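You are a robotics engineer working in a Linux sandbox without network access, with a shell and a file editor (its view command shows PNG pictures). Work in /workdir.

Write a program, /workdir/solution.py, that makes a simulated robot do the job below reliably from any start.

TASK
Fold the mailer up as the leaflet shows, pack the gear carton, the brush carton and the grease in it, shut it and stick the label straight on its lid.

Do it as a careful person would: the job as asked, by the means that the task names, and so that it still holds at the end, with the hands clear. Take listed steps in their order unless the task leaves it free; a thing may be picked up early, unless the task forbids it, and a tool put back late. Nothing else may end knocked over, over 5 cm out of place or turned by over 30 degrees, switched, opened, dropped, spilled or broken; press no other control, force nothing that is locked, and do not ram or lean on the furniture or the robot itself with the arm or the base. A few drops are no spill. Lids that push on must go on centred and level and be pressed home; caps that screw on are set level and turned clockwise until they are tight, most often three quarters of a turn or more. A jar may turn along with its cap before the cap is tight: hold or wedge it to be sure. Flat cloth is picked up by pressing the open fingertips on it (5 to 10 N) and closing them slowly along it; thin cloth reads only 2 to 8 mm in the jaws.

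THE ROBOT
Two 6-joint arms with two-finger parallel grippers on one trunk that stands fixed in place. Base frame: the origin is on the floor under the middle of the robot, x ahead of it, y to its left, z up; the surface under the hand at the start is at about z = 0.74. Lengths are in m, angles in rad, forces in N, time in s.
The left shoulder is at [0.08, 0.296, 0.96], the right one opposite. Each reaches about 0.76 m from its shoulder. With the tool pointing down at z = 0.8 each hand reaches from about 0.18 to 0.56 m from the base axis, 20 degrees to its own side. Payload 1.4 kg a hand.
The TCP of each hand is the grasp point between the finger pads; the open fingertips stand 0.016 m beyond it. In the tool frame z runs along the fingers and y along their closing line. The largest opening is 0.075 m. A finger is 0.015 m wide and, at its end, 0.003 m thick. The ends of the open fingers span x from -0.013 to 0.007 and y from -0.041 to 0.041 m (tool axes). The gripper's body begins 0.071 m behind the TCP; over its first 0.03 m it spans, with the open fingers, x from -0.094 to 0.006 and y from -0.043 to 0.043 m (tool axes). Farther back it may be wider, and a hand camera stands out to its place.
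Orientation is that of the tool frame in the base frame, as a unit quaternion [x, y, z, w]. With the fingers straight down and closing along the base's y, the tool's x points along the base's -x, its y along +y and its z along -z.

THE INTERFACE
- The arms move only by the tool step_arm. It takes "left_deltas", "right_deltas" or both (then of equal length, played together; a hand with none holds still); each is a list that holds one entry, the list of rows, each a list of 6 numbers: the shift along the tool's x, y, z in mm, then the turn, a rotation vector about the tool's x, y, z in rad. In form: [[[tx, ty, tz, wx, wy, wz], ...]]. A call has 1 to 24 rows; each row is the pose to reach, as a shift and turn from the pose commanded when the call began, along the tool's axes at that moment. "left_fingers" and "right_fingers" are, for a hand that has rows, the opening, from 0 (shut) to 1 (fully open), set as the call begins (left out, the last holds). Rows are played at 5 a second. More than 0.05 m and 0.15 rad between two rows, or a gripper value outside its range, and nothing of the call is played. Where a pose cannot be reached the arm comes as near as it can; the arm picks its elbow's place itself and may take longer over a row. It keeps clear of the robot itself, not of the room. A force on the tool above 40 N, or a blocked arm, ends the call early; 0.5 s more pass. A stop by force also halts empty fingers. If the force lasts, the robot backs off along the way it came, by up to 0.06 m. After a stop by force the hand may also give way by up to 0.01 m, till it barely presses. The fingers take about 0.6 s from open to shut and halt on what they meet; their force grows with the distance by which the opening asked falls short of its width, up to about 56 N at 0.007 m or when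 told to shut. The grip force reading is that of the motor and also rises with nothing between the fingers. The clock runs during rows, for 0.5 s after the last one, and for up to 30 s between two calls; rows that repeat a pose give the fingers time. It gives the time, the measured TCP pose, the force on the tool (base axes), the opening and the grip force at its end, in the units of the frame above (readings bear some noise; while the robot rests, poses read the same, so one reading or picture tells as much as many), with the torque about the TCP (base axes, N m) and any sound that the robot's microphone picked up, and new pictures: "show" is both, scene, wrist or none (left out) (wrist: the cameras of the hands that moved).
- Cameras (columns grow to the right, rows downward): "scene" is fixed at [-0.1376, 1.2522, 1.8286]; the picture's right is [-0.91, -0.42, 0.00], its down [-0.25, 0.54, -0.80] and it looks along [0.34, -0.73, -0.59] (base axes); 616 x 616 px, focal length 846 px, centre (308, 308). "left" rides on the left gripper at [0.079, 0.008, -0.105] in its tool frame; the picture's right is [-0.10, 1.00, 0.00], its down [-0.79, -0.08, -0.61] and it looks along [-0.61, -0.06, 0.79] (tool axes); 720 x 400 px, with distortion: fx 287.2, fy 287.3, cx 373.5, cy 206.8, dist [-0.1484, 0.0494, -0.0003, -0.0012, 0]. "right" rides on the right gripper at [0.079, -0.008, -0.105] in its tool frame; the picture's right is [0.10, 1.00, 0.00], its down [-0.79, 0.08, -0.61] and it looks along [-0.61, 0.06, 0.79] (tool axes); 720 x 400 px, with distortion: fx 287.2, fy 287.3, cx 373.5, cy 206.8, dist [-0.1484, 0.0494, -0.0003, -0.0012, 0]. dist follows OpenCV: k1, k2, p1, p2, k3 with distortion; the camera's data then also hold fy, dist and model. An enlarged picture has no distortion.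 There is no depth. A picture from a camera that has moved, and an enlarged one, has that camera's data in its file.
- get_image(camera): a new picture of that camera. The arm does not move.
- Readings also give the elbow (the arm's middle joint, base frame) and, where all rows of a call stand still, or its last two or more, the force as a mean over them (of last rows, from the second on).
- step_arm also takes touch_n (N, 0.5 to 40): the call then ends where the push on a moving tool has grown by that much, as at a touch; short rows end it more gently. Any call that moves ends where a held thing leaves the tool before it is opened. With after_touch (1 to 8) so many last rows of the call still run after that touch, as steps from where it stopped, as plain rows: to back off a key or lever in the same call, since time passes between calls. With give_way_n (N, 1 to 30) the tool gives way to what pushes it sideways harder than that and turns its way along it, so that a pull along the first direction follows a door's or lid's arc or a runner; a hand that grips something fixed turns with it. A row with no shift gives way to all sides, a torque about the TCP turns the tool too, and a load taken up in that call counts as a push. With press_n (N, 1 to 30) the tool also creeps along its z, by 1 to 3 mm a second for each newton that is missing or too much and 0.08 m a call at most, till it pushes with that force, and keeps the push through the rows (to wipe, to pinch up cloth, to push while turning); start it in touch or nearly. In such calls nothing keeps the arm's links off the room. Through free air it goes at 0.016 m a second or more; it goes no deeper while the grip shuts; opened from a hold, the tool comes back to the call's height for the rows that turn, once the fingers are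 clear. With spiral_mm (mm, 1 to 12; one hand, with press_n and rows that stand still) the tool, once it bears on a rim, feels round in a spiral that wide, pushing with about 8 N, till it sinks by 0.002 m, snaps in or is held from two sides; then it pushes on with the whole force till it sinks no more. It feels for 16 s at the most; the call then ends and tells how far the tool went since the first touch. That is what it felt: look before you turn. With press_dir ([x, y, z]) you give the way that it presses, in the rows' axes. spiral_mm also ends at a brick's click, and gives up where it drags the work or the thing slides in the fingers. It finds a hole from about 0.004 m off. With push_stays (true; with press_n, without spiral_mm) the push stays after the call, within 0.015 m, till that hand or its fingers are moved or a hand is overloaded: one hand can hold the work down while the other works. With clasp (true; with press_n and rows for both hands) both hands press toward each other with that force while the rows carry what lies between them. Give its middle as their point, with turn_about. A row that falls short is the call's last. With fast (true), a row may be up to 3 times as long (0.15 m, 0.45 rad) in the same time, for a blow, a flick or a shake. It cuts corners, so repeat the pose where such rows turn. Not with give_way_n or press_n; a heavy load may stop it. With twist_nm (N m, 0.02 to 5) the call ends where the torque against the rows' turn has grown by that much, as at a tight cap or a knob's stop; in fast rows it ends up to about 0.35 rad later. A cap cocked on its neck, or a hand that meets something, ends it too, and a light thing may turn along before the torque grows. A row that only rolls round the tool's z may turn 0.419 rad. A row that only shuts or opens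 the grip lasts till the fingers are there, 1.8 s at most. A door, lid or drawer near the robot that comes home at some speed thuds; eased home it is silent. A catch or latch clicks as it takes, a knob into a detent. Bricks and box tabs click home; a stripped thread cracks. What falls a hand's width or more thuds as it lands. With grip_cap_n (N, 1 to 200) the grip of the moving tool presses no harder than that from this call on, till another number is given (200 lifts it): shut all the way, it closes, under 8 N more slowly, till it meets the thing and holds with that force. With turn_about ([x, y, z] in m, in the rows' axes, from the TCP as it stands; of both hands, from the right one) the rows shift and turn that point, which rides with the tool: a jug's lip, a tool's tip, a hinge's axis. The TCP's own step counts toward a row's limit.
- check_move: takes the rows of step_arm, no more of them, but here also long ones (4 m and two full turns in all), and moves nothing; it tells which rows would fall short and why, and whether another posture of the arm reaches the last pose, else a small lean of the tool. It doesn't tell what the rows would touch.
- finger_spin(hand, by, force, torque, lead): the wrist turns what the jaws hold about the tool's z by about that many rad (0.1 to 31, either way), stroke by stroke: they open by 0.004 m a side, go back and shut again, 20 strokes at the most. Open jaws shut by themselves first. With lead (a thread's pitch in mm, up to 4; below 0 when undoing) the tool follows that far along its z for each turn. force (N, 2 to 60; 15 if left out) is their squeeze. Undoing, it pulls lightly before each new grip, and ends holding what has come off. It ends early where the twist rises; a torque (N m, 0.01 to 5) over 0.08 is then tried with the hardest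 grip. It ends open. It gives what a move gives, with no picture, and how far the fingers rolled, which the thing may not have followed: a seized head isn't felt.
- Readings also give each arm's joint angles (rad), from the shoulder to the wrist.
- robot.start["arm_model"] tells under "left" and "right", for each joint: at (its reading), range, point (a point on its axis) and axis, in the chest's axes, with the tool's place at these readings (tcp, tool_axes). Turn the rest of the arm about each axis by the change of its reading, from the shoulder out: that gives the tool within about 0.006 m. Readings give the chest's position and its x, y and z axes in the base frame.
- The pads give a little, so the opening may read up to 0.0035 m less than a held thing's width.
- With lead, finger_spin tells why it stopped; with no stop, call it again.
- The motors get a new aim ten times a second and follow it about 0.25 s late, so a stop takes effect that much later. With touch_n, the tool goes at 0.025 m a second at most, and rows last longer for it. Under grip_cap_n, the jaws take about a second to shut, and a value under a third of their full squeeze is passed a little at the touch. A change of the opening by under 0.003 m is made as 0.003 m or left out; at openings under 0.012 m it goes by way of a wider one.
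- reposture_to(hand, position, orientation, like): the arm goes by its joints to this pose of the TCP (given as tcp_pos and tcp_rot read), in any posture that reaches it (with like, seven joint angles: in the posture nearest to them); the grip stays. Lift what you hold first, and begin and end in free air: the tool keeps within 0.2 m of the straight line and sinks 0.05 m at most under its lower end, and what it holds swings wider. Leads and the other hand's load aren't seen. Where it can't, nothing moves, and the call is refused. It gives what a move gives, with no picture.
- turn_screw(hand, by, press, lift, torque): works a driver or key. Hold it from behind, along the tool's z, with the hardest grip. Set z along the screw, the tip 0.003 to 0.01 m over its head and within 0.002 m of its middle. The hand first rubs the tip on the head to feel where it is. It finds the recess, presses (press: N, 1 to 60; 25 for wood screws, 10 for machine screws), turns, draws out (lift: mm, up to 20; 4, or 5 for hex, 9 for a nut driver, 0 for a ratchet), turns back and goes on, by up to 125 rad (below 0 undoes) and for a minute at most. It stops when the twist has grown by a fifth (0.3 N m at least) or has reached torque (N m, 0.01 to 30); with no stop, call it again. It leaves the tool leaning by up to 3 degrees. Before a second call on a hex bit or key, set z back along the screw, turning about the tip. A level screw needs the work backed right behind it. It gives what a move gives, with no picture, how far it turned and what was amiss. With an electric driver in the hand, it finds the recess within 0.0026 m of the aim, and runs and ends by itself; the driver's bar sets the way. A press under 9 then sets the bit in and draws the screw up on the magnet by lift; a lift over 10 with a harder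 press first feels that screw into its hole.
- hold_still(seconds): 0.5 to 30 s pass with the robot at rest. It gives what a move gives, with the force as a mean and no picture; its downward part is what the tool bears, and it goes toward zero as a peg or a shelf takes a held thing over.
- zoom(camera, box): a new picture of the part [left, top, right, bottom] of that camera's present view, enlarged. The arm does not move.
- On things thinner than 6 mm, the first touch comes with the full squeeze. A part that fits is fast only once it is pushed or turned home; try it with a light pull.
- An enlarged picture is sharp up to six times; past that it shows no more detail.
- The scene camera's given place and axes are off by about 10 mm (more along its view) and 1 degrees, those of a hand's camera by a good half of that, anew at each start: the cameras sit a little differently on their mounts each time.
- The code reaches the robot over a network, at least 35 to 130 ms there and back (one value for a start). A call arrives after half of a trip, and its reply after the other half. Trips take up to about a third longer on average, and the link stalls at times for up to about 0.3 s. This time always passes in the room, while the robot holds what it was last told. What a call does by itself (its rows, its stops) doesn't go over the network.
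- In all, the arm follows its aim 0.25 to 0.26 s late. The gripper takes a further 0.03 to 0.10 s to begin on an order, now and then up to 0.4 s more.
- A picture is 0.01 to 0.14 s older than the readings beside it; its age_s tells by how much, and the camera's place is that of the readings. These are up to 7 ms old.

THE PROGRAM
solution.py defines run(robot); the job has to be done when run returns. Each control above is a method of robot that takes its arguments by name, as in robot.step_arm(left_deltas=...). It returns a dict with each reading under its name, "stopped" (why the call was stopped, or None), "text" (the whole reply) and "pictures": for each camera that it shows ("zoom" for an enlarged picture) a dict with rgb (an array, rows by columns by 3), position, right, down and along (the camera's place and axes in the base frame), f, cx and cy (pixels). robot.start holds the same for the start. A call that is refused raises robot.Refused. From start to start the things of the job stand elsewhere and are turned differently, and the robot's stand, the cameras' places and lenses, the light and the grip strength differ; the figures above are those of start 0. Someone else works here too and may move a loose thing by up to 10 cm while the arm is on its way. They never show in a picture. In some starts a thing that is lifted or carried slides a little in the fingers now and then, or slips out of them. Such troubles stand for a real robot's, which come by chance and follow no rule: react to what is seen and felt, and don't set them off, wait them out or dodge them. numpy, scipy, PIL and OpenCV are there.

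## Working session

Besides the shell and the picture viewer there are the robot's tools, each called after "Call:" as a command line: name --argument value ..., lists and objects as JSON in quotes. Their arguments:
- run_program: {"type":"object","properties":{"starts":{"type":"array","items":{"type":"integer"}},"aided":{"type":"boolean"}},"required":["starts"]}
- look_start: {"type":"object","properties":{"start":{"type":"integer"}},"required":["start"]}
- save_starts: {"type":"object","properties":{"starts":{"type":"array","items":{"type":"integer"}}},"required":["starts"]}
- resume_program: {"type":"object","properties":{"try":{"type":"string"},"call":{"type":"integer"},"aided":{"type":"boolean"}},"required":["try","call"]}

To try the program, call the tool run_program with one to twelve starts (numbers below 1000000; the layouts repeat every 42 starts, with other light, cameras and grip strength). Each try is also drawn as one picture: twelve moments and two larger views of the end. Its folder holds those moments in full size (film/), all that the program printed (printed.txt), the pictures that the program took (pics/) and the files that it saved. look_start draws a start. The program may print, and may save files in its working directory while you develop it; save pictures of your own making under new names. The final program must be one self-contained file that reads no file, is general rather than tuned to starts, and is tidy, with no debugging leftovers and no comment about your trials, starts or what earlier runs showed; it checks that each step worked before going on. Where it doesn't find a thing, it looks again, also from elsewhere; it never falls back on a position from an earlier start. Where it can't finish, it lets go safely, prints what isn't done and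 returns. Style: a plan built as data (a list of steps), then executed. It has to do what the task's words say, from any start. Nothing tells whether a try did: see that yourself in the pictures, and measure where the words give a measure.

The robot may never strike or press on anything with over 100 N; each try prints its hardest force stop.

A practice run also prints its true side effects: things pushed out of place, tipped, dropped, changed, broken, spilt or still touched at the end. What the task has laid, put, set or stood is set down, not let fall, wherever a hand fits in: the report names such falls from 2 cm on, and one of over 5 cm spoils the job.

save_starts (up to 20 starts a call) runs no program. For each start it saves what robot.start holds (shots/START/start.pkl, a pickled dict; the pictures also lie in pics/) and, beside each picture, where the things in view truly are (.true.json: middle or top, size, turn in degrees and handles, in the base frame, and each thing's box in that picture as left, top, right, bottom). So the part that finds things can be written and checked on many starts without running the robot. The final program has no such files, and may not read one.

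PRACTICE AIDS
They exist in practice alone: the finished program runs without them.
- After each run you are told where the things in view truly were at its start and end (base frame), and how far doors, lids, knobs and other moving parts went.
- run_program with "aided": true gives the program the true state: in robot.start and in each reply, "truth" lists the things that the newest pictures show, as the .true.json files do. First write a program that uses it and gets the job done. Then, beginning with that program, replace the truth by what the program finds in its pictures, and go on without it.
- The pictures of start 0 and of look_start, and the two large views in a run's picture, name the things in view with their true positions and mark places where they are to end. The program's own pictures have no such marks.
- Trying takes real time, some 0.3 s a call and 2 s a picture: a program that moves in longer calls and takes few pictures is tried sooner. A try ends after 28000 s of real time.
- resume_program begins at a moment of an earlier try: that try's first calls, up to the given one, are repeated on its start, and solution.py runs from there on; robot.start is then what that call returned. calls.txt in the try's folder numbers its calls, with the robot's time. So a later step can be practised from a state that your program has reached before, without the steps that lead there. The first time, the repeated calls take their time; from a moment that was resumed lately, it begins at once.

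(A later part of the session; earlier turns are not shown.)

```bash
cd /workdir && cat src/d_arm.py src/f_hand.py src/g_fold.py
```

```text
# ---------------------------------------------------------------- the arms and their errors
# The motors' readings miss the real hand by millimetres and degrees. Each arm gets a model of that:
# joint offsets, sag, small shifts of each joint's axis and of the camera, fitted to pictures of the blank.

TIP = pose([-0.001, 0, 0.016])
DEG = np.pi / 180
ERROR_MEAN = np.r_[np.zeros(6), np.array([0, 0.03, 0.015, 0.28, 0.46, 0]) * DEG,
                   0, 0, -0.002, 0, -0.85 * DEG, 0, np.zeros(36)]
ERROR_SPREAD = np.r_[0.01, 0.01, 0.012, 0.06, 0.035, 0.045, np.array([1e-3, 0.02, 0.02, 0.06, 0.08, 1e-3]) * DEG,
                     0.014, 0.005, 0.003, 0.004, 0.005, 0.01,
                     np.ravel([[shift * MM] * 3 + [6e-4] * 3 for shift in (0.3, 1.8, 2.2, 0.5, 0.6)]),
                     [0.0045] * 3, [0.004] * 3]
PLAY = np.array([0, 0, 0, 0.1, 0.07, 0]) * DEG
STIFFNESS = np.array([80.0, 80, 80, 10, 10, 10])
FRICTION = np.array([0.13, 0.23, 0.18, 0.1, 0.25, 0.18]) * DEG
NO_PUSH = np.zeros(3)


class Failed(Exception):
    """A step did not work out."""


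class Arm:
    def __init__(self, name, start):
        self.name = name
        self.side = 1 if name == "left" else -1
        chest = pose(start["chest position"], turn(rotvec(np.array(start["chest axes"]).T)))
        self.chain = Chain(start["arm_model"][name], chest)
        self.real = Chain(start["arm_model"][name], chest)
        self.take_reading(start)
        self.mount = inverse(self.read) @ View(start["pictures"][name]).frame
        self.set_errors(ERROR_MEAN.copy())
        self.resync()

    def take_reading(self, reply):
        rotation = Rotation.from_quat(reply[self.name + "_tcp_rot"]).as_matrix()
        self.read = pose(reply[self.name + "_tcp_pos"], rotation)
        self.q = self.chain.solve(self.read, np.array(reply[self.name + "_joint angles"])[self.chain.used])[0]
        self.width = reply[self.name + "_gripper_width"]

    def resync(self):
        """Take the present pose for the commanded one."""
        self.command, self.q_command, self.q_aim, self.lead = self.read, self.q, self.q, np.zeros(6)
        self.aim, self.push = self.tip, NO_PUSH

    def set_errors(self, errors):
        self.errors = errors
        frame = np.eye(4)
        for k, (point, axis) in enumerate(zip(self.chain.point, self.chain.axis)):
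            frame = frame @ pose(point) @ nudge(errors[12 + 6 * k:18 + 6 * k]) @ pose(-point)
            self.real.point[k], self.real.axis[k] = apply(frame, point), frame[:3, :3] @ axis
            frame = frame @ hinge(point, axis, errors[k])
        self.real.tool = frame @ self.chain.tool @ TIP
        self.camera = inverse(TIP) @ self.mount @ nudge(errors[-6:])

    def weight_torques(self, q):
        tool, points, axes = self.chain.forward(q)
        centres = [(points[k] + points[k + 1]) / 2 for k in (1, 2, 3)] + [points[5], apply(tool, [-0.04, 0, -0.1])]
        torques = np.zeros(6)
        for k, (centre, mass) in enumerate(zip(centres, (1.2, 1.0, 0.45, 0.4, 0.7)), 2):
            lever = centre - points[:k]
            torques[:k] -= 9.81 * mass * (axes[:k, 0] * lever[:, 1] - axes[:k, 1] * lever[:, 0])
        return torques

    def sag(self, q):
        torques = self.weight_torques(q)
        return self.errors[6:12] * torques + PLAY * np.tanh(torques / 0.05)

    def tip_at(self, q):
        """Real pose of the fingertips' middle for these joint readings."""
        return self.real.forward(q + self.sag(q))[0]

    @property
    def strain(self):
        """The joints' torques against what the hand touches."""
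        return STIFFNESS * (self.q_command - self.lead - self.q)

    @property
    def tip(self):
        return self.tip_at(self.q - self.errors[6:12] * self.strain)

    def levers(self, q):
        """Joint torques for each newton at the fingertips."""
        tool, points, axes = self.chain.forward(q)
        return np.cross(axes, apply(tool, TIP[:3, 3]) - points)

    @property
    def force(self):
        """The force with which the fingertips push, from the joints' give."""
        weights = 1 / (STIFFNESS * FRICTION.clip(0.2 * DEG))
        return np.linalg.lstsq(self.levers(self.q) * weights[:, None], self.strain * weights, rcond=None)[0]

    def joints_for(self, tip, near):
        """Joint readings that bring the real fingertips to this pose, and their margin to the joints' ends."""
        q, margin = self.real.solve(tip, near)
        return q - self.sag(q), margin

    def order(self, q, push):
        """The tool pose to command next, leading the joints by their friction and by their give under the push."""
        self.lead = np.clip(self.lead + 2 * (q - self.q_aim), -FRICTION, FRICTION)
        self.q_aim, self.aim, self.push = q, self.tip_at(q), push
        self.q_command = q + self.lead + (1 / STIFFNESS + self.errors[6:12]) * (self.levers(q) @ push)
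        self.command = self.chain.forward(self.q_command)[0]
        return self.command

    def camera_model(self, q):
        """The real camera pose, with its derivatives (in its own axes) by the errors and by the joints."""
        tip, points, axes = self.real.forward(q + self.sag(q))
        frame = tip @ self.camera
        back, lever = frame[:3, :3].T, frame[:3, 3] - points
        joints = np.vstack([back @ np.cross(axes, lever).T, back @ axes.T])
        columns = [joints, joints * self.weight_torques(q)]
        link = np.eye(3)
        for k in range(6):
            columns.append(np.block([[back @ link, back @ np.cross(link.T, lever[k]).T],
                                     [np.zeros((3, 3)), back @ link]]))
            link = turn(axes[k] * (q[k] - self.chain.at[k] + self.errors[k])) @ link
        return frame, np.hstack(columns + [np.eye(6)]), joints


class Survey:
    """Fits both arms' errors, the scene camera's pose and the blank's places to all sightings of the flat blank."""

    def __init__(self, arms, scene_frame):
        self.arms, self.given = arms, scene_frame
        self.scene_error = np.zeros(6)
        self.places, self.sightings = [], []

    @property
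    def scene(self):
        return self.given @ nudge(self.scene_error)

    def blank(self, index=-1):
        return flat_pose(*self.places[index], BENCH + CARD / 2)

    def new_place(self, frame):
        self.places.append(np.r_[frame[:2, 3], heading(frame)])

    def add(self, camera, in_box, covariance):
        q = self.arms[camera].q.copy() if camera in HANDS else None
        self.sightings.append((camera, q, len(self.places) - 1, in_box, covariance))

    def solve(self, rounds=3):
        n = len(ERROR_MEAN)
        slots = {"left": slice(0, n), "right": slice(n, 2 * n), "scene": slice(2 * n, 2 * n + 6)}
        spread = np.r_[ERROR_SPREAD, ERROR_SPREAD, [0.01] * 3, [0.012] * 3, np.ones(3 * len(self.places))]
        for _ in range(rounds):
            x = np.r_[self.arms["left"].errors, self.arms["right"].errors, self.scene_error, np.ravel(self.places)]
            normal = np.diag(spread ** -2)
            pull = normal @ (np.r_[ERROR_MEAN, ERROR_MEAN, np.zeros(6), np.ravel(self.places)] - x)
            for camera, q, place, in_box, covariance in self.sightings:
                jacobian = np.zeros((6, len(x)))
                noise = covariance + np.diag([3e-4] * 3 + [6e-4] * 3) ** 2
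                if camera == "scene":
                    frame, jacobian[:, slots[camera]] = self.scene, np.eye(6)
                else:
                    frame, jacobian[:, slots[camera]], joints = self.arms[camera].camera_model(q)
                    noise = noise + (joints * (np.array([1.6, 0.4, 0.1, 0.7, 0.4, 0.3]) * 1e-3) ** 2) @ joints.T
                blank, back = self.blank(place), frame[:3, :3].T
                first = 2 * n + 6 + 3 * place
                jacobian[:3, first:first + 2] = -back[:, :2]
                jacobian[:, first + 2] = -np.r_[back @ np.cross(UP, frame[:3, 3] - blank[:3, 3]), back @ UP]
                error = twist(inverse(frame) @ blank @ in_box)
                weight = np.linalg.inv(noise)
                if len(self.sightings) > 8 and np.linalg.norm(error[:3]) < 0.015:
                    weight /= 1 + error @ weight @ error / 40
                normal += jacobian.T @ weight @ jacobian
                pull += jacobian.T @ weight @ error
            x += np.linalg.solve(normal, pull)
            for name in HANDS:
                self.arms[name].set_errors(x[slots[name]])
            self.scene_error, self.places = x[slots["scene"]], list(x[2 * n + 6:].reshape(-1, 3))
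        self.covariance = np.linalg.inv(normal)
        for arm in self.arms.values():
            arm.aim = arm.tip_at(arm.q_aim)


def tool_axes(facing, lean=0.0, towards=0.0):
    """Fingers down with the camera looking to the heading facing, then the tips leant out to a heading (degrees)."""
    upright = turn(UP * facing * DEG) @ np.diag([-1.0, 1.0, -1.0])
    return turn(np.array([np.sin(towards * DEG), -np.cos(towards * DEG), 0]) * lean * DEG) @ upright


def waypoints(path):
    """A path as a list of (pose, push)."""
    return [point if isinstance(point, tuple) else (point, NO_PUSH)
            for point in (path if isinstance(path, list) else [path])]


class Rig:
    """The robot, driven by real fingertip poses."""

    def __init__(self, robot):
        self.robot = robot
        self.arms = {name: Arm(name, robot.start) for name in HANDS}
        self.reply = robot.start

    def note(self, reply):
        self.reply = reply
        for arm in self.arms.values():
            arm.take_reading(reply)
        return reply

    def look(self, camera):
        return View(self.robot.get_image(camera=camera)["pictures"][camera])

    def zoom(self, camera, box):
        return View(self.robot.zoom(camera=camera, box=[int(v) for v in box])["pictures"]["zoom"])

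    def rows(self, paths, pace):
        """Each hand's joints and push, row by row; raises Failed where a row can't be reached."""
        paths = {name: waypoints(path) for name, path in paths.items()}
        last = {name: (self.arms[name].aim, self.arms[name].push) for name in paths}
        joints = {name: self.arms[name].q_aim for name in paths}
        rows = []
        for k in range(max(len(path) for path in paths.values())):
            goal = {name: path[min(k, len(path) - 1)] for name, path in paths.items()}
            count = 1
            for name in paths:
                step = twist(inverse(last[name][0]) @ goal[name][0])
                needs = (np.linalg.norm(step[:3]) / pace, np.linalg.norm(step[3:]) / min(0.11, 10 * pace),
                         np.linalg.norm(goal[name][1] - last[name][1]) / 2.5)
                count = max(count, int(np.ceil(max(needs) - 0.05)))
            for share in np.arange(1, count + 1) / count:
                row = {}
                for name in paths:
                    (a, push_a), (b, push_b) = last[name], goal[name]
                    joints[name], margin = self.arms[name].joints_for(blend(a, b, share), joints[name])
                    if margin < 0.03:
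                        raise Failed(f"the {name} hand can't reach {np.round(b[:3, 3], 3)}")
                    row[name] = joints[name], push_a + share * (push_b - push_a)
                rows.append(row)
            last = goal
        return rows

    def move(self, paths, pace=0.03, fingers=None, rest=1, **options):
        """Follow lists of fingertip poses, each with a push if need be, at pace metres a row."""
        rows = self.rows(paths, pace)
        rows += [rows[-1]] * rest
        for name, width in (fingers or {}).items():
            options[name + "_fingers"] = float(np.clip(width / 0.075, 0, 1))
        size = int(np.ceil(len(rows) / np.ceil(len(rows) / 24)))
        for first in range(0, len(rows), size):
            for name in paths:
                arm = self.arms[name]
                origin = inverse(arm.command)
                deltas = [twist(origin @ arm.order(*row[name])) for row in rows[first:first + size]]
                options[name + "_deltas"] = [np.round(np.array(deltas) / [MM, MM, MM, 1, 1, 1], 5).tolist()]
            reply = self.note(self.robot.step_arm(**options))
            if reply["stopped"] or "out of reach" in reply["text"]:
                for name in paths:
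                    self.arms[name].resync()
                raise Failed(reply["stopped"] or "a hand fell short of its path")
        return reply

    def wait(self, seconds):
        self.note(self.robot.hold_still(seconds=seconds))

    def settle(self, name, target, within=0.7 * MM, tries=4):
        """Bring a free hand onto the target in spite of the joints' friction."""
        arm = self.arms[name]
        for _ in range(tries):
            miss = target[:3, 3] - arm.tip[:3, 3]
            if np.linalg.norm(miss) < within:
                break
            self.move({name: pose(arm.aim[:3, 3] + miss, target[:3, :3])}, 0.004)


# ---------------------------------------------------------------- hand poses at the box
# Places are in mm in the box frame, z above the bench. Side 1 is as written, side -1 its mirror image.

CREASE_MOMENT = 0.8
WORKER = {1: "right", -1: "left"}
HOLDER = {1: "left", -1: "right"}
SECTIONS = np.array([(0, -5, 6, 2.5), (30, -36, 8, 6), (48, -52, 8, 14), (66, -95, 8, 24), (87, -95, 8, 24)])


def finger_points(width=0.0):
    """Points on both fingers in the fingertip frame."""
    points = []
    for up in np.r_[0:30:1.5, 30:88:4]:
        x0, x1, thick = (np.interp(up, SECTIONS[:, 0], SECTIONS[:, k]) for k in (1, 2, 3))
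        points += [(x, s * (width / MM / 2 + y), -up) for x in np.linspace(x0, x1, 4) for y in (0, thick) for s in (1, -1)]
    return np.array(points) * MM


def hand_axes(side, facing, pitch=0.0, roll=0.0):
    """Tool axes in the box frame. Facing 0 looks to the back, 90 to the left; pitch leans the fingertips
    the way the hand faces, roll to the left of that."""
    upright = turn(UP * (90 + side * facing) * DEG) @ np.diag([-1.0, 1.0, -1.0])
    return upright @ turn([-side * roll * DEG, 0, 0]) @ turn([0, -pitch * DEG, 0])


def hand_at(side, x, y, z, axes, point=(0, 0)):
    """Fingertip pose in the box frame that puts this point of the fingertips at the place."""
    place = np.array([side * x, y, z]) * MM - UP * CARD / 2
    return pose(place, hand_axes(side, *axes)) @ pose([-point[0] * MM, -side * point[1] * MM, 0])


def behind(frame, panel, side, spot, edge, axes):
    """Fingertip pose at which the shut fingers touch a panel's outer face. The tips aim at a spot of the flat
    pattern, or nearer to the edge beyond it where the edge would else meet the fingers high up."""
    for x, y in np.linspace(spot, edge, 30):
        tip = pose(apply(frame, [side * x * MM, y * MM, 0]), hand_axes(side, *axes))
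        points = apply(inverse(frame) @ tip, SHUT_FINGERS)
        depth = np.where(_inside(PANELS[panel][3], points[:, :2] / MM), points[:, 2], -1.0)
        if SHUT_FINGERS[depth.argmax(), 2] > -23 * MM:
            break
    tip[:3, 3] -= frame[:3, 2] * (depth.max() + CARD / 2)
    return tip


SHUT_FINGERS = finger_points()


# ---------------------------------------------------------------- folding

BRIDGE = (-90, 32, 0)
CORNER = (6, 0)


def to_world(job, path):
    """A path of poses, or poses with pushes, from the box frame to the base frame."""
    return [(job.box @ tip, job.box[:3, :3] @ push) for tip, push in waypoints(path)]


def go(job, paths, pace=0.03, fingers=None, **options):
    return job.rig.move({name: to_world(job, path) for name, path in paths.items()}, pace, fingers, **options)


def raised(tip, rise):
    return pose(tip[:3, 3] + UP * rise * MM, tip[:3, :3])


def press(newtons):
    return np.array([0.0, 0.0, -newtons])


def grip_bridge(job, name, side, x):
    """Pinch the card between two slots, with the fingertips' corners in the slots."""
    arm = job.rig.arms[name]
    down = hand_at(side, x + 0.8, 0, 2, BRIDGE, CORNER)
    go(job, {name: [raised(down, 70), raised(down, 8)]}, fingers={name: 0.055})
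    offset = np.zeros(3)
    for _ in range(3):
        aim = pose(offset) @ down
        go(job, {name: [raised(aim, 6), aim, (aim, press(6))]}, 0.005)
        miss = (down - inverse(job.box) @ arm.tip)[:3, 3] * [1, 1, 0]
        job.rep('bridge', name)
        if abs(miss[0]) < 1.5 * MM:
            break
        offset += miss
    go(job, {name: (aim, press(6))}, fingers={name: 0.0}, grip_cap_n=35, rest=8)
    job.rep('pinched', name)
    if not 0.031 < arm.width < 0.037:
        raise Failed("the fingers missed the slots")
    job.grip = hand_at(side, x + 0.8, 0, 0.5, BRIDGE, CORNER)
    go(job, {name: job.grip})


def tilted(y, angle):
    """The box tilted about a line on the bench that runs across it."""
    return hinge(np.array([0, y * MM, -CARD / 2]), [1, 0, 0], angle * DEG)


def arc(job, crease, side, contact, first, last, force=0.0, extra=NO_PUSH, box=np.eye(4)):
    """Path that folds a crease from one angle to another by pushing on a panel."""
    panel, spot, edge, stances = contact
    path = []
    for angle in np.linspace(first, last, int(np.ceil(abs(last - first) / 8)) + 1):
        frame = box @ panel_frames({**job.angles, crease: angle})[panel]
        axes = [np.interp(angle, list(stances), values) for values in zip(*stances.values())]
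        path.append((behind(frame, panel, side, spot, edge, axes), force * frame[:3, 2] + np.multiply(extra, [side, 1, 1])))
    return path


def slack(path):
    return [tip for tip, _ in path]


def shifted(tip, side, x, y, z):
    return pose(np.array([side * x, y, z]) * MM) @ tip


def hold_peak(job, name, point, seconds):
    """Get the fingers right to the end of a fold, and keep them there."""
    arm, (tip, push) = job.rig.arms[name], point
    way = unit(push)
    aim = tip
    for _ in range(3):
        short = (tip - inverse(job.box) @ arm.tip)[:3, 3] @ way
        if abs(short) < 1 * MM:
            break
        aim = pose(short * way) @ aim
        go(job, {name: (aim, push)})
    job.rig.wait(seconds)


def spring_back(peak):
    return 0.6 * (peak - 8)
```

```bash
cd /workdir && cat dev/job.py dev/e1.py dev/harness.py dev/truth.py dev/build.sh dev/dry.py dev/last.sh
```

```text
class Job:
    def __init__(s,robot):
        s.spy,s.rig,s.survey=begin(robot); s.box=s.survey.blank(); s.angles={n:0.0 for n in CREASES}
        s.gauge=s.box@inverse(true_box(s.spy.truth)); s.grip=None; s.held={}
    def tbox(s):
        th=s.spy.now
        if 'mailer' not in th: return None
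        keep={n:t for n,t in th.items() if n=='mailer' or NAMES.get(n) in('front','back','left outer','right outer')}
        if len(keep)<3: 
            T=flat_pose(*th['mailer']['centre'][:2],th['mailer']['yaw']*DEG,0.7414)
        else: T=true_box(keep)
        T=s.gauge@T; T[2,3]=BENCH+CARD/2; return T
    def look(s,*a):
        if 'DRY' in globals(): return
        s.rig.look('scene')
        T=s.tbox()
        if T is not None: s.box=T
        for n,t in s.spy.now.items():
            if n in NAMES: s.angles[NAMES[n]]=t['now']
    def rep(s,tag,*hands):
        out=[tag]
        if 'DRY' in globals(): return say(tag,DRY.report())
        for h in hands:
            a=s.rig.arms[h]; out+=[h[0].upper(),(apply(inverse(s.box),a.tip[:3,3])*1e3+[0,0,1.4]).round(1),'miss',(s.box[:3,:3].T@(a.aim-a.tip)[:3,3]*1e3).round(1),'F',(s.box[:3,:3].T@a.force).round(1),'w',round(a.width*1e3,1)]
        T=s.tbox()
        if T is not None:
            D=inverse(s.box)@T; m=s.spy.now['mailer']; out+=['| box',np.r_[D[:2,3]*1e3,heading(D)/DEG].round(1),m['centre'][2],m.get('tilt')]
        say(*out,s.spy.angles())
    def sync(s):
        if 'DRY' in globals(): return
        for n,t in s.spy.now.items():
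            if n in NAMES: s.angles[NAMES[n]]=t['now']
    def shot(s,size=0.4,z=0.05): scene_zoom(s.rig,s.survey,apply(s.box,[0,0,z]),size)
    def ck(s,tag):
        r=s.rig.robot; rp=s.rig.reply; s.rig.robot=None; s.rig.reply=None; n=s.spy.n; s.n=n; s.view0=s.__dict__.get('view0') 
        register(); pickle.dump(s,open(f'ck_{tag}.pkl','wb')); s.rig.robot=r; s.rig.reply=rp; say(f'## ck {tag} call {n} t {s.spy.t}')
def start(robot,ck=None):
    global JOB
    JOB=start_(robot,ck); return JOB
def start_(robot,ck):
    if getattr(robot,'fake',0)==2 or robot.start['t']>0:
        job=load(ck); job.spy=Spy(robot,job.n); job.rig.robot=job.spy; job.rig.reply=robot.start
        if getattr(robot,'fake',0): robot.adopt(job.rig)
        return job
    job=Job(robot); job.survey.sv=View(robot.start['pictures']['scene']); return job

def follow(job,name):
    f=job.rig.arms[name].tip@inverse(job.grip); job.box=flat_pose(*f[:2,3],heading(f),BENCH+CARD/2)
def back1(job,s):
    A,B=HOLDER[s],WORKER[s]
    c=BACK; go(job,{A:tilted(-114,6.5)@job.grip},0.005); T=inverse(job.box)@job.rig.arms[A].tip@inverse(job.grip); say((twist(T)/[MM,MM,MM,DEG,DEG,DEG]).round(1))
    first=shifted(arc(job,'back',s,c,0,0,box=T)[0][0],s,1,0,-2); out=shifted(first,s,25,0,10)
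    go(job,{B:[raised(out,70),out]},fingers={B:0}); go(job,{B:first},0.01); job.rep('dived',A,B)
    job.angles['lid']=7
    go(job,{A:[job.grip,(job.grip,press(10))],B:arc(job,'back',s,c,12,12,0.8,(-1.3,0,0))},0.005); follow(job,A); job.rep('level',A,B)
    for a,b in((12,25),(25,45),(45,85)):
        go(job,{B:arc(job,'back',s,c,a,b,0.8,(-1.2,0,0))},0.015); job.rep(f'back {b}',A,B)
    job.shot(); job.angles['lid']=0
    path=slack(arc(job,'back',s,c,70,30))
    go(job,{B:path+[shifted(path[-1],s,40,0,20)]},0.02); job.angles['back']=38; job.sync(); job.rep('back off',A,B)
BACK=('tuck',(58,238),(77,238),{0:(0,14,50),90:(10,18,42),150:(70,25,10)})
FRONT=lambda x:('front',(x,-100),(x,-113),{0:(90,33,-22),90:(90,33,-15)})
def front1(job,s):
    A,B=HOLDER[s],WORKER[s]
    c=FRONT(22); go(job,{A:tilted(56.5,-12)@job.grip},0.005); T=inverse(job.box)@job.rig.arms[A].tip@inverse(job.grip); say((twist(T)/[MM,MM,MM,DEG,DEG,DEG]).round(1))
    first=shifted(arc(job,'front',s,c,0,0,box=T)[0][0],s,0,-2,0); out=shifted(first,s,0,-10,0)
    go(job,{B:[hand_at(s,190,0,120,(60,20,0)),raised(out,50)]}); go(job,{B:out}); go(job,{B:first},0.01); job.rep('dived',A,B)
    go(job,{A:[job.grip,(job.grip,press(14))],B:arc(job,'front',s,c,38,38,2.5,(0,1.5,0))},0.004); follow(job,A); job.rep('level',A,B)
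    for a,b in((38,60),(60,95)):
        go(job,{B:arc(job,'front',s,c,a,b,2.5)},0.006); job.rep(f'front {b}',A,B)
    job.shot()
    path=slack(arc(job,'front',s,c,80,40))
    go(job,{B:path+[shifted(path[-1],s,30,-5,50)]},0.02); job.angles['front']=48; job.sync(); job.rep('front off',A,B)
def hold_chain(job,s):
    A=HOLDER[s]; tip=hand_at(s,-190,0,3,(-90,33,0),CORNER)
    go(job,{A:[raised(tip,70),raised(tip,6)]},fingers={A:0.07},grip_cap_n=200); go(job,{A:[tip,(tip,press(18))]},0.006); job.rep('chain',A)
def back2(job,s,peak):
    A,B=HOLDER[s],WORKER[s]; c=BACK; a=job.angles['back']
    first=arc(job,'back',s,c,a-4,a-4)[0][0]
    go(job,{B:[hand_at(s,190,0,120,(60,20,0)),shifted(first,s,40,0,20),first]},fingers={B:0}); job.angles['lid']=7
    for a,b in((a,75),(75,110),(110,peak)):
        path=arc(job,'back',s,c,a,b,0.8); go(job,{B:path},0.015); job.rep(f'back {b}',A,B)
    hold_peak(job,B,path[-1],3); job.rep('peak',A,B); job.shot(); job.angles['lid']=0
    path=slack(arc(job,'back',s,c,peak-5,spring_back(peak)-10))
    go(job,{B:path+[shifted(path[-1],s,70,0,0),hand_at(s,190,0,120,(60,20,0))]},0.025); job.angles['back']=spring_back(peak); job.sync(); job.rep('back off',A,B)
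def front2(job,s,peak):
    A,B=HOLDER[s],WORKER[s]; c=FRONT(-30); a=job.angles['front']
    first=shifted(arc(job,'front',s,c,a-3,a-3)[0][0],s,0,-3,0)
    go(job,{B:[shifted(first,s,0,-12,60),shifted(first,s,0,-8,0),first]},fingers={B:0})
    for a,b in((a,90),(90,peak)):
        path=arc(job,'front',s,c,a,b,2.5); go(job,{B:path},0.006); job.rep(f'front {b}',A,B)
    hold_peak(job,B,path[-1],3); job.rep('peak',A,B); job.shot()
    path=slack(arc(job,'front',s,c,peak-5,spring_back(peak)-10))
    go(job,{B:path+[shifted(path[-1],s,30,-5,50)]},0.02); job.angles['front']=spring_back(peak); job.sync(); job.rep('front off',A,B)
def carry(job,A,W):
    job.rig.move({A:[raised(job.box@job.grip,6),raised(W@job.grip,6),W@job.grip]},0.01); job.box=W; job.rep('moved',A)
def run(robot):
    job=start(robot); rig=job.rig; s=-1; A,B=HOLDER[s],WORKER[s]
    grip_bridge(job,A,s,-86)
    carry(job,A,flat_pose(0.37,0.0,-75*DEG,BENCH+CARD/2)); job.ck('moved')
    back1(job,s); job.ck('back1')
    carry(job,A,flat_pose(0.435,0.0,-75*DEG,BENCH+CARD/2))
    front1(job,s); job.ck('front1')
    go(job,{A:job.grip},fingers={A:0.05},grip_cap_n=200,rest=2); go(job,{A:raised(job.grip,70)}); job.look()
    hold_chain(job,s); back2(job,s,145); job.ck('back2'); front2(job,s,145); job.ck('front2')


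import sys,types,hashlib
def register():
    for nm in ('<run_path>','__main__','builtins_sol'):
        if nm=='__main__' and __name__=='__main__': continue
        m=types.ModuleType(nm); m.__dict__.update(globals()); sys.modules[nm]=m
class Spy:
    def __init__(s,robot,n=0):
        s._r=robot; s.n=n; s.start=robot.start; s.Refused=robot.Refused; s.truth={}; s.log=[]; s.seen(robot.start)
    def seen(s,r):
        s.now={t['name']:t for t in r.get('truth',[])}; s.truth.update(s.now); s.t=r.get('t',getattr(s,'t',0))
    def __getattr__(s,name):
        def call(**kw):
            r=getattr(s._r,name)(**kw); s.n+=1; s.seen(r)
            s.log.append((s.n,name,{k:v for k,v in r.items() if k not in('pictures','text','truth')},{k:v for k,v in s.now.items()}))
            for line in r['text'].split('\n'):
                if 'sound' in line or 'heard' in line or 'click' in line or 'thud' in line or 'reach' in line: say('   >>',s.n,line[:150])
            return r
        return call
    def __reduce__(s): return (type(None),())
    def angles(s,*names):
        a={NAMES[k]:t['now'] for k,t in s.now.items() if k in NAMES}
        return ' '.join(f"{''.join(w[0] for w in k.split()) if ' ' in k else k}={v:.1f}" for k,v in a.items() if (k in names if names else abs(v)>0.6))
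def say(*a):
    with open('log.txt','a') as f: print(*a,file=f)
def save(tag,spy,state):
    register(); pickle.dump(state,open(f'ck_{spy.n}.pkl','wb')); say(f'## ck {tag} call {spy.n} t {spy.t}')
def load(path):
    register(); return pickle.load(open(path,'rb'))
def begin(robot):
    """calibrated rig, cached per start"""
    spy=Spy(robot); rig=Rig(spy)
    key='/workdir/dev/cache/'+hashlib.md5(np.array(robot.start['pictures']['scene']['position']).tobytes()).hexdigest()[:8]+'.pkl'
    if os.path.exists(key):
        survey=load(key)
        for h in HANDS: rig.arms[h].mount=survey.arms[h].mount; rig.arms[h].set_errors(survey.arms[h].errors); rig.arms[h].resync()
        survey.arms=rig.arms; park(rig)
    else:
        survey=first_survey(rig); park(rig); sight_blank(rig,survey,'scene'); survey.solve()
        if getattr(robot,'fake',0)==1: return spy,rig,survey
        for h in HANDS: calibrate(rig,survey,h,12); park(rig,[h])
        register(); pickle.dump(survey,open('cache_'+os.path.basename(key),'wb'))
    return spy,rig,survey
def scene_zoom(rig,survey,centre,size):
    v=View(rig.robot.start['pictures']['scene']) if not hasattr(survey,'sv') else survey.sv
    uv=v.project(np.array([centre]),survey.scene)[0]; h=v.f[0]*size/2/np.linalg.norm(survey.scene[:3,3]-centre)
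    h=max(h,52); uv=np.clip(uv,h,616-h)
    return rig.zoom('scene',[uv[0]-h,uv[1]-h,uv[0]+h,uv[1]+h])
def axes(facing,pitch=0,roll=0):
    """pitch: tips towards facing; roll: tips towards the left of facing"""
    return turn(UP*facing*DEG)@np.diag([-1.,1,-1])@turn([-roll*DEG,0,0])@turn([0,-pitch*DEG,0])
class Lab:
    def __init__(s,robot):
        s.spy,s.rig,s.survey=begin(robot); s.B=s.survey.blank(); s.L,s.R=s.rig.arms['left'],s.rig.arms['right']
    def at(s,x,y,z,facing,pitch=0,roll=0,off=0,ox=0):
        return s.B@pose(np.array([x,y,z])*MM-[0,0,CARD/2],axes(facing+90,pitch,roll))@pose([-ox*MM,-off*MM,0])
    def F(s,*f): return s.B[:3,:3]@np.array(f,float)
    def loc(s,a,off=0,ox=0): return apply(inverse(s.B),apply(a.tip,[ox*MM,off*MM,0]))*1e3+[0,0,1.4]
    def rep(s,tag,a,off=0,ox=0): say(tag,s.loc(a,off,ox).round(1),'w',round(a.width*1e3,1),'F',(s.B[:3,:3].T@a.force).round(1),s.spy.angles(),'| box',s.drift())
    def drift(s):
        if 'mailer' not in s.spy.now: return None
        T=inverse(s.B)@true_box(s.spy.now); return np.r_[T[:2,3]*1e3,heading(T)/DEG].round(1)
    def relook(s,cam):
        s.survey.new_place(s.B); ok=sight_blank(s.rig,s.survey,cam); s.survey.solve(); s.B=s.survey.blank(); say('relook',ok,s.drift())

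import json,pickle,os
np.set_printoptions(precision=2,suppress=True,linewidth=200)
def true_things(s):
    th={}
    for c in ['scene','left','right']:
        for t in json.load(open(f'/workdir/shots/{s%42}/pics/000_{c}.true.json'))['things']: th[t['name']]=t
    return th
NAMES={'mailer front wall':'front','mailer back wall':'back','mailer lid':'lid','mailer tuck flap':'tuck'}
for s_ in('left','right'):
    for a_,b_ in(('front ear',)*2,('back ear',)*2,('outer wall','outer'),('wall top','top'),('inner wall','inner'),('lid wing','wing')): NAMES[f'mailer {s_} {a_}']=f'{s_} {b_}'
PIV={'front':(0,-56.5),'back':(0,56.5),'lid':(0,114.5),'tuck':(0,224.2)}
for g_,s_ in((1,'right'),(-1,'left')):
    for n_,p_ in {'front ear':(90,-86.2),'back ear':(90,86.15),'outer':(93.2,0),'top':(151.3,0),'inner':(158.1,0),'wing':(82.2,167.7)}.items(): PIV[s_+' '+n_]=(g_*p_[0],p_[1])
def true_box(th):
    A=[(0,0)];B=[th['mailer']['centre'][:2]]
    for n,t in th.items():
        if n in NAMES: A.append(PIV[NAMES[n]]);B.append(t['pivot'][:2])
    A=np.array(A)*MM;B=np.array(B); a=A-A.mean(0);b=B-B.mean(0)
    yaw=np.arctan2((a[:,0]*b[:,1]-a[:,1]*b[:,0]).sum(),(a*b).sum())
    T=flat_pose(0,0,yaw,0.7414); T[:2,3]=B.mean(0)-T[:2,:2]@A.mean(0); return T
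def draw_rim(view,frame,S=2):
    im=cv2.resize(view.rgb[...,::-1],None,fx=S,fy=S,interpolation=cv2.INTER_CUBIC)
    for p in view.project(RIM_POINTS,frame):
        if np.isfinite(p).all() and abs(p).max()<3000: cv2.circle(im,tuple(np.round(((p+.5)*S-.5)*16).astype(int)),12,(255,0,255),-1,cv2.LINE_AA,4)
    return im
#!/bin/bash
cd /workdir; mkdir -p dev/cache; for f in runs/*/cache_*.pkl; do [ -f $f ] && mv $f dev/cache/${f##*cache_}; done
cat src/*.py dev/truth.py dev/harness.py dev/job.py $1 > solution.py; python3 -m py_compile solution.py
"""kinematic dry run: python3 dev/dry.py START | python3 dev/dry.py START CKFILE"""
import os,sys; os.environ['OMP_NUM_THREADS']='1'; os.environ['OPENBLAS_NUM_THREADS']='1'
os.makedirs('/tmp/dry',exist_ok=True); os.chdir('/tmp/dry')
if os.path.exists('log.txt'): os.remove('log.txt')
import runpy,pickle,numpy as np
G=runpy.run_path('/workdir/solution.py'); G=G['run'].__globals__
from scipy.spatial.transform import Rotation
exec(open('/workdir/dev/coll.py').read(),G); CX,CZ=pickle.load(open('/workdir/dev/coll3.pkl','rb'))
def box_gaps(job,h,tip,width):
    pts=G['apply'](tip,np.vstack([G['finger_points'](width)[::3],G['apply'](G['inverse'](G['TIP']),G['HC'][-129:])])); out={'bench':pts[G['apply'](G['inverse'](tip),pts)[:,2]<-0.025,2].min()-0.74}
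    for n,F in G['panel_frames'](job.angles).items():
        p=G['apply'](G['inverse'](job.box@F),pts)*1e3; o=np.array(G['PANELS'][n][3],np.float32)
        p=p[(np.abs(p[:,2])<15)&(p[:,:2]>o.min(0)-15).all(1)&(p[:,:2]<o.max(0)+15).all(1)]
        if len(p): out[n]=min(np.hypot(max(0,-G['cv2'].pointPolygonTest(o,(float(a),float(b)),True)),c) for a,b,c in p)/1e3-0.0014
    return out
class Fake:
    fake=1
    class Refused(Exception): pass
    def __init__(s,n):
        s.start=pickle.load(open(f'/workdir/shots/{n}/start.pkl','rb')); s.start['truth']=list(G['true_things'](n).values())
        s.r={k:v for k,v in s.start.items() if k!='pictures'}; s.r['text']=''; s.r['pictures']={}
        s.arms={h:G['Arm'](h,s.start) for h in G['HANDS']}; s.T={h:a.read for h,a in s.arms.items()}; s.q={h:a.q for h,a in s.arms.items()}; s.calls=0; s.pics=0
        if len(sys.argv)>2:
            s.fake=2
    def adopt(s,rig):
        for h,a in rig.arms.items(): s.T[h]=a.command; s.q[h]=a.q_command; s.put(h)
    mins={}; aims={'left':[],'right':[]}
    def low(s,k,v): s.mins[k]=min(s.mins.get(k,9),v)
    def report(s):
        t=' '.join(f"{k}={v*1e3-(15 if ':' in k else 0):.0f}" for k,v in s.mins.items() if v<0.025); s.mins={}; return t
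    def put(s,h):
        s.r[h+'_tcp_pos']=s.T[h][:3,3].tolist(); s.r[h+'_tcp_rot']=Rotation.from_matrix(s.T[h][:3,:3]).as_quat().tolist(); s.r[h+'_joint angles']=np.insert(s.q[h],2,0).tolist()
    def step_arm(s,**k):
        s.calls+=1; Q={h:[] for h in s.T}
        for h in s.T:
            if h+'_deltas' in k:
                rows=np.array(k[h+'_deltas'][0]); assert len(rows)<=24; T0=s.T[h]
                for d in rows:
                    T=T0@G['nudge'](d*[1e-3,1e-3,1e-3,1,1,1]); e=G['twist'](G['inverse'](s.T[h])@T)
                    assert np.linalg.norm(e[:3])<0.05 and np.linalg.norm(e[3:])<0.15,e
                    s.T[h]=T; s.q[h],m=s.arms[h].chain.solve(T,s.q[h]); Q[h].append(s.q[h]); s.low('joint '+h[0],m/10)
                s.put(h)
                if h+'_fingers' in k: s.r[h+'_gripper_width']=k[h+'_fingers']*0.075 if 'grip_cap_n' not in k else {35:0.034,200:k[h+'_fingers']*0.075}.get(k['grip_cap_n'],0.002)
        s.r['t']+=len(rows)*0.2+0.5
        for i in range(len(rows)):
            c={h:G['cloud'](s.arms[h].chain,Q[h][i] if Q[h] else s.q[h],CX) for h in s.T}; s.low('arms',G['arm_gap'](*c.values()))
            for h in s.T: s.low('body '+h[0],G['body_gap'](c[h],CZ))
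        job=G.get('JOB')
        if job:
            for h in s.T:
                a=job.rig.arms[h]
                for q in s.aims[h]:
                    for n,g in box_gaps(job,h,a.tip_at(q),s.r[h+'_gripper_width']).items(): s.low(h[0].upper()+':'+n,g+0.015)
                s.aims[h]=[]
                if Q[h]: s.T0,s.q0=s.T[h],s.q[h]; s.q[h]=a.q_aim+a.lead*0; s.T[h]=a.chain.forward(s.q[h])[0]; s.put(h); s.T[h],s.q[h]=s.T0,s.q0
        return dict(s.r)
    def hold_still(s,**k): return dict(s.r)
    def get_image(s,camera): s.pics+=1; return dict(text='',pictures={camera:s.start['pictures'][camera]},truth=s.start['truth'])
    def zoom(s,camera,box): s.pics+=1; return dict(text='',pictures={'zoom':s.start['pictures'][camera]},truth=s.start['truth'])
_order=G['Arm'].order
def order(a,q,push): Fake.aims[a.name].append(q); return _order(a,q,push)
G['Arm'].order=order
f=Fake(int(sys.argv[1])); G['DRY']=f
try: G['run'](f)
finally: print(open('log.txt').read())
print('dry ok: calls',f.calls,'pics',f.pics,'t',round(f.r['t']))
#!/bin/bash
# show log of newest run (or given number) and montage its pictures
cd /workdir; d=$(ls -d runs/${1:-*}* | tail -1); echo $d; cat $d/log.txt | tail -${2:-80}; tail -5 $d/printed.txt
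rm -f v/m1.png; f=$(ls $d/pics/*.png | grep -v 000_ | tail -${3:-6}); [ -n "$f" ] && python3 dev/mont.py v/m1.png 2 ${4:-0.8} $f
```

```bash
cd /workdir && cat src/c_view.py src/e_calib.py dev/coll.py dev/mont.py
```

```text
# ---------------------------------------------------------------- pictures

class View:
    """One picture with its lens; frame is the camera's pose (x right, y down, z along)."""

    def __init__(self, picture):
        self.rgb = np.asarray(picture["rgb"])
        self.f = np.array([picture["f"], picture.get("fy", picture["f"])], float)
        self.centre = np.array([picture["cx"], picture["cy"]], float) - 0.5
        self.dist = np.asarray(picture.get("dist", np.zeros(5)), float)
        u, _, vt = np.linalg.svd(np.array([picture["right"], picture["down"], picture["along"]]).T)
        self.frame = pose(picture["position"], u @ vt)
        self.smooth = cv2.GaussianBlur(self.rgb.astype(np.float32), (0, 0), 0.6)

    def pixels(self, local):
        """Pixels of points given in the camera's axes; nan where the lens can't see them."""
        xy = local[..., :2] / np.maximum(local[..., 2:], 1e-3)
        x, y = xy[..., 0], xy[..., 1]
        r2 = x * x + y * y
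        k1, k2, p1, p2, k3 = self.dist
        gain = 1 + r2 * (k1 + r2 * (k2 + r2 * k3))
        bent = np.stack([x * gain + 2 * p1 * x * y + p2 * (r2 + 2 * x * x),
                         y * gain + 2 * p2 * x * y + p1 * (r2 + 2 * y * y)], -1)
        return np.where((local[..., 2:] > 0.02) & (r2[..., None] < 4), bent * self.f + self.centre, np.nan)

    def project(self, points, frame=None):
        return self.pixels(apply(inverse(self.frame if frame is None else frame), points))

    def rays(self, pixels):
        """Directions of these pixels in the camera's axes."""
        lens = np.array([[self.f[0], 0, self.centre[0]], [0, self.f[1], self.centre[1]], [0, 0, 1]])
        stop = (cv2.TERM_CRITERIA_COUNT, 30, 0)
        xy = cv2.undistortPointsIter(np.reshape(pixels, (-1, 1, 2)).astype(float), lens, self.dist, None, None, stop)
        return np.c_[xy.reshape(-1, 2), np.ones(len(xy))]

    def holds(self, pixels, margin=2):
        rows, columns = self.rgb.shape[:2]
        u, v = np.nan_to_num(pixels[..., 0], nan=-99), np.nan_to_num(pixels[..., 1], nan=-99)
        return (u > margin) & (u < columns - 1 - margin) & (v > margin) & (v < rows - 1 - margin)

    def colours(self, pixels):
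        """Colours at a 2-D array of pixels."""
        grid = np.nan_to_num(pixels, nan=-99).astype(np.float32)
        return cv2.remap(self.smooth, grid[..., 0], grid[..., 1], cv2.INTER_LINEAR)


def is_card(rgb):
    r, g, b = np.moveaxis(rgb, -1, 0)
    return (r > 1.03 * g) & (r < 1.6 * g) & (g > 1.08 * b) & (r > 1.22 * b) & (r < 2.6 * b) & (r > 45)


def is_bench(rgb):
    r, g, b = np.moveaxis(rgb, -1, 0)
    return (g > 1.12 * r) & (g > 0.98 * b)


def find_rim(view, frame, reach):
    """Matches of the flat blank's rim for a camera pose in the box frame: points, image normals, found pixels."""
    at = view.project(RIM_POINTS, frame)
    tangent = view.project(RIM_POINTS + np.cross(UP, RIM_NORMALS) * MM, frame) - at
    seen = view.holds(at, 4) & np.isfinite(tangent).all(1)
    if seen.sum() < 10:
        return np.zeros((0, 3)), np.zeros((0, 2)), np.zeros((0, 2))
    at, tangent = at[seen], unit(tangent[seen])
    normal = np.c_[-tangent[:, 1], tangent[:, 0]]
    steps = np.arange(-reach - 3, reach + 3.01, 0.5)
    strip = view.colours(at[:, None] + steps[None, :, None] * normal[:, None])
    red = strip[..., 0]
    drop = np.zeros_like(red)
    drop[:, 1:-1] = red[:, :-2] - red[:, 2:]
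    card, bench = is_card(strip), is_bench(strip)
    fits = np.zeros_like(card)
    fits[:, 6:-6] = card[:, 2:-10] & (bench[:, 10:-2] | bench[:, 12:] | bench[:, 8:-4])
    score = drop * fits * (1 - 0.5 * np.abs(steps) / (reach + 3))
    best = score.argmax(1).clip(1, len(steps) - 2)
    k = np.arange(len(at))
    before, peak, after = drop[k, best - 1], drop[k, best], drop[k, best + 1]
    good = (score[k, best] > 5) & (peak >= before) & (peak >= after)
    offset = steps[best] + 0.25 * (before - after) / np.minimum(before - 2 * peak + after, -1e-3)
    return RIM_POINTS[seen][good], normal[good], (at + offset[:, None] * normal)[good]


def fit_camera(view, frame, reaches=(8, 4, 2, 2)):
    """The camera's pose in the box frame from the flat blank's rim: pose, covariance, quality."""
    for reach in reaches:
        points, normal, found = find_rim(view, frame, reach)
        if len(points) < 30:
            return frame, None, 0.0
        for _ in range(4):
            def misfit(six):
                return np.nan_to_num(((view.project(points, frame @ nudge(six)) - found) * normal).sum(1))
            r = misfit(np.zeros(6))
            jacobian = np.stack([(misfit(e * 1e-5) - r) / 1e-5 for e in np.eye(6)], 1)
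            weighted = jacobian.T / (1 + (r / max(reach / 4, 0.4)) ** 2) / 0.4 ** 2
            damping = np.diag([1e4] * 3 + [1e3] * 3) * reach ** 2
            frame = frame @ nudge(-np.linalg.solve(weighted @ jacobian + damping, weighted @ r))
    return frame, np.linalg.inv(weighted @ jacobian + np.eye(6)), float((np.abs(r) < 0.6).sum())


def top_view(view, frame, z, origin, shape, cell):
    """The picture laid on the level plane at height z; rows run along y, columns along x."""
    rows, columns = np.indices(shape)
    points = np.stack([origin[0] + columns * cell, origin[1] + rows * cell, np.full(shape, z)], -1)
    at = view.project(points, frame)
    return view.colours(at), view.holds(at)


def search_blank(view, frame, keep=3):
    """Likely poses of the flat blank on the bench, best first."""
    cell, half = 0.008, 42
    origin = np.array([-0.25, -0.75])
    rgb, seen = top_view(view, frame, BENCH, origin, (190, 160), cell)
    card, bench = (is_card(rgb) & seen).astype(np.float32), (is_bench(rgb) & seen).astype(np.float32)
    found = []
    for yaw in np.radians(np.arange(0, 360, 5)):
        shape = np.zeros((2 * half + 1,) * 2, np.uint8)
        for *_, outline in PANELS.values():
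            corners = np.array(outline) * MM @ turn(UP * yaw)[:2, :2].T / cell + half
            cv2.fillPoly(shape, [np.round(corners * 16).astype(np.int32)], 1, shift=4)
        ring = cv2.dilate(shape, np.ones((7, 7), np.uint8)) - shape
        score = cv2.matchTemplate(card - bench, shape - ring.astype(np.float32), cv2.TM_CCORR)
        _, top, _, (column, row) = cv2.minMaxLoc(score)
        found.append((top, yaw, origin + (np.array([column, row]) + half) * cell))
    chosen = []
    for top, yaw, place in sorted(found, key=lambda f: -f[0]):
        if top > 300 and all(abs(wrap(yaw - heading(other))) > 0.15 for other in chosen):
            chosen.append(flat_pose(*place, yaw, BENCH + CARD / 2))
    return chosen[:keep]


def lock_on_blank(view, frame, blank=None):
    """Camera pose in the box frame, from a guess of the blank's pose or else by search; None if it isn't seen."""
    best = (None, None, 0.0)
    if blank is not None:
        best = fit_camera(view, inverse(blank) @ frame, (12, 8, 4, 2, 2))
    if not rim_agrees(view, *best):
        for guess in search_blank(view, frame):
            fit = fit_camera(view, inverse(guess) @ frame, (20, 15, 12, 8, 4, 2, 2))
            best = max(best, fit, key=lambda f: f[2])
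    return best[:2] if rim_agrees(view, *best) else None


def rim_agrees(view, frame, covariance, quality):
    """Whether a fit explains nearly all of the rim that is in the open."""
    if covariance is None or quality < 70:
        return False
    inner = view.project(RIM_POINTS - 0.004 * RIM_NORMALS, frame)
    outer = view.project(RIM_POINTS + 0.004 * RIM_NORMALS, frame)
    seen = view.holds(inner) & view.holds(outer)
    inner, outer = view.colours(inner[None])[0], view.colours(outer[None])[0]
    return quality > 0.6 * (seen & (is_card(inner) | is_bench(inner)) & (is_card(outer) | is_bench(outer))).sum()


# ---------------------------------------------------------------- getting to know the arms

def hand_hull(width=0.0):
    """Corner points of the hand in the fingertip frame."""
    points = []
    for s in (1, -1):
        for x0, x1, thick, z in ((-5, 6, 2.5, 0), (-36, 8, 6, -30), (-52, 8, 14, -48), (-95, 8, 24, -66),
                                 (-95, 8, 24, -87)):
            points += [(x, s * (width / MM / 2 + thick), z) for x in (x0, x1)]
        points += [(x, s * 45, z) for x in (-95, 8) for z in (-87, -117)]
        points += [(x, s * 28, z) for x in (62, 100) for z in (-103, -143)]
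        points += [(x, s * 35, -240) for x in (-80, -10)]
    return np.array(points) * MM


def park_pose(arm):
    return pose([0.25, 0.40 * arm.side, 0.95], tool_axes(-20 * arm.side))


def reachable(rig, name, path):
    try:
        rig.rows({name: path}, 0.04)
    except Failed:
        return False
    return True


def sight_blank(rig, survey, camera):
    """Take a picture and, if it shows the flat blank, add it to the survey."""
    view = rig.look(camera)
    frame = survey.scene if camera == "scene" else rig.arms[camera].tip @ rig.arms[camera].camera
    found = lock_on_blank(view, frame, survey.blank())
    if found:
        survey.add(camera, *found)
    return found is not None


def viewing_poses(arm, blank):
    """Varied poses of a hand from which its camera sees much of the blank, with their joints."""
    random = np.random.default_rng(0)
    rim, hull, found = apply(blank, RIM_POINTS), hand_hull(), []
    for _ in range(1500):
        place = random.uniform([0.24, -0.08, 0.83], [0.52, 0.26, 0.90]) * [1, arm.side, 1]
        radial = np.degrees(np.arctan2(*(place - arm.chain.point[0])[1::-1]))
        axes = tool_axes(radial + random.uniform(-100, 100), random.uniform(0, 50), radial + random.uniform(-140, 140))
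        tip = pose(place, axes)
        local = apply(inverse(tip @ arm.camera), rim)
        x, y = (local[:, :2] / np.maximum(local[:, 2:], 1e-3)).T
        seen = (np.abs(x) < 1.3) & (y > -0.7) & (y < 0.55) & (np.abs(x) > 0.6 * y)
        corners = apply(tip, hull)
        if seen.mean() > 0.55 and corners[:, 2].min() > 0.825 and corners[:, 0].max() < 0.58 \
                and corners[:, 0].min() > 0.17:
            q, margin = arm.joints_for(tip, arm.q)
            if margin > 0.15:
                found.append((tip, q))
        if len(found) == 90:
            break
    return found


def calibrate(rig, survey, name, pictures):
    """Look at the blank from the poses that tell most about this arm's errors."""
    arm = rig.arms[name]
    first = HANDS.index(name) * len(ERROR_MEAN)
    candidates = viewing_poses(arm, survey.blank())
    noise = np.array([6e-4] * 3 + [1.5e-3] * 3)
    slopes = [arm.camera_model(q)[1] / noise[:, None] for _, q in candidates]
    while pictures and candidates:
        covariance = survey.covariance[first:, first:][:len(ERROR_MEAN), :len(ERROR_MEAN)]
        gains = [np.linalg.slogdet(np.eye(6) + s @ covariance @ s.T)[1] for s in slopes]
        for k in np.argsort(gains)[::-1]:
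            tip = candidates[k][0]
            middle = blend(arm.aim, tip, 0.5)
            middle[2, 3] += max(0.0, 0.85 - apply(middle, hand_hull())[:, 2].min())
            if reachable(rig, name, [middle, tip]):
                break
        else:
            return
        del candidates[k], slopes[k]
        rig.move({name: [middle, tip]}, 0.04, {name: 0.0}, rest=2)
        if sight_blank(rig, survey, name):
            survey.solve()
            pictures -= 1


def park(rig, names=HANDS):
    """Lift the hands and take them to their sides."""
    paths = {}
    for name in names:
        arm = rig.arms[name]
        goal = park_pose(arm)
        for rise in (0.90, 0.87, 0.84, 0.0):
            lifted = arm.aim.copy()
            lifted[2, 3] = max(lifted[2, 3], rise)
            paths[name] = [lifted, goal]
            if reachable(rig, name, paths[name]):
                break
    rig.move(paths, 0.04)


def first_survey(rig):
    """Find the blank in the first pictures."""
    views = {camera: View(picture) for camera, picture in rig.robot.start["pictures"].items()}
    survey = Survey(rig.arms, views["scene"].frame)
    for camera, view in sorted(views.items(), key=lambda item: item[0] != "scene"):
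        found = lock_on_blank(view, view.frame)
        if found:
            if not survey.places:
                survey.new_place(view.frame @ inverse(found[0]))
            survey.add(camera, *found)
    survey.solve()
    return survey
def _hand_cloud():
    pts=[finger_points(0.03)[::5]]
    box=lambda x,y,z,n=4: np.stack(np.meshgrid(np.linspace(*x,n),np.linspace(*y,n),np.linspace(*z,3)),-1).reshape(-1,3)*MM
    pts+=[box((-95,8),(-45,45),(-87,-117),5),box((62,100),(-20,20),(-103,-143),3),box((0,62),(-5,5),(-125,-135),3)]
    return apply(TIP,np.vstack(pts))
HC=_hand_cloud()
def cloud(chain,q,x):
    T,p,ax=chain.forward(q); t=np.linspace(0,1,6)[:,None]
    F4=pose(p[3],np.c_[np.cross(ax[3],ax[4]),ax[3],ax[4]]); F5=pose(p[4],np.c_[np.cross(ax[4],ax[5]),ax[4],ax[5]])
    out=[apply(T,HC)]; r=[x[0]]*len(HC)
    for k,F in enumerate((F4,F4,F5,F5)):
        a=x[3+7*k:10+7*k]; out.append(apply(F,a[:3]+t*(a[3:6]-a[:3]))); r+=[a[6]]*6
    out.append(p[3]+np.linspace(0,1,12)[:,None]*(p[2]-p[3])); r+=[x[1]]*12
    out.append(p[5]+t*(apply(T,[-0.044,0,-0.1])-p[5])); r+=[x[2]]*6
    return np.vstack(out),np.array(r)
def arm_gap(a,b):
    from scipy.spatial.distance import cdist
    return (cdist(a[0],b[0])-a[1][:,None]-b[1][None]).min()
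def body_gap(s,z):
    p,r=s
    d=np.stack([p[:,0]-z[0],np.abs(p[:,1])-z[1],np.maximum(p[:,2]-z[2],z[3]-p[:,2])],1); slab=np.linalg.norm(d.clip(0),axis=1)+d.max(1).clip(None,0)
    base=np.linalg.norm(np.c_[p[:,0]-z[4],np.abs(p[:,1])-0.296,(p[:,2]-z[5]).clip(0)],axis=1)-z[6]
    return min((slab-r).min(),(base-r).min())
import sys,cv2,numpy as np
def mont(files,out,cols,scale=1.0,labels=None):
    ims=[cv2.imread(f) if isinstance(f,str) else f for f in files]
    h=max(i.shape[0] for i in ims); w=max(i.shape[1] for i in ims)
    rows=(len(ims)+cols-1)//cols
    M=np.zeros((rows*h,cols*w,3),np.uint8)
    for k,i in enumerate(ims):
        i=i.copy()
        if labels: cv2.putText(i,str(labels[k]),(5,25),0,0.8,(0,255,255),2)
        M[(k//cols)*h:(k//cols)*h+i.shape[0],(k%cols)*w:(k%cols)*w+i.shape[1]]=i
    if scale!=1: M=cv2.resize(M,None,fx=scale,fy=scale,interpolation=cv2.INTER_AREA if scale<1 else cv2.INTER_CUBIC)
    cv2.imwrite(out,M)
if __name__=='__main__':
    mont(sys.argv[4:],sys.argv[1],int(sys.argv[2]),float(sys.argv[3]),[f.split('/')[-1][:-4] if 'shots' not in f else f.split('/')[1] for f in sys.argv[4:]])
```

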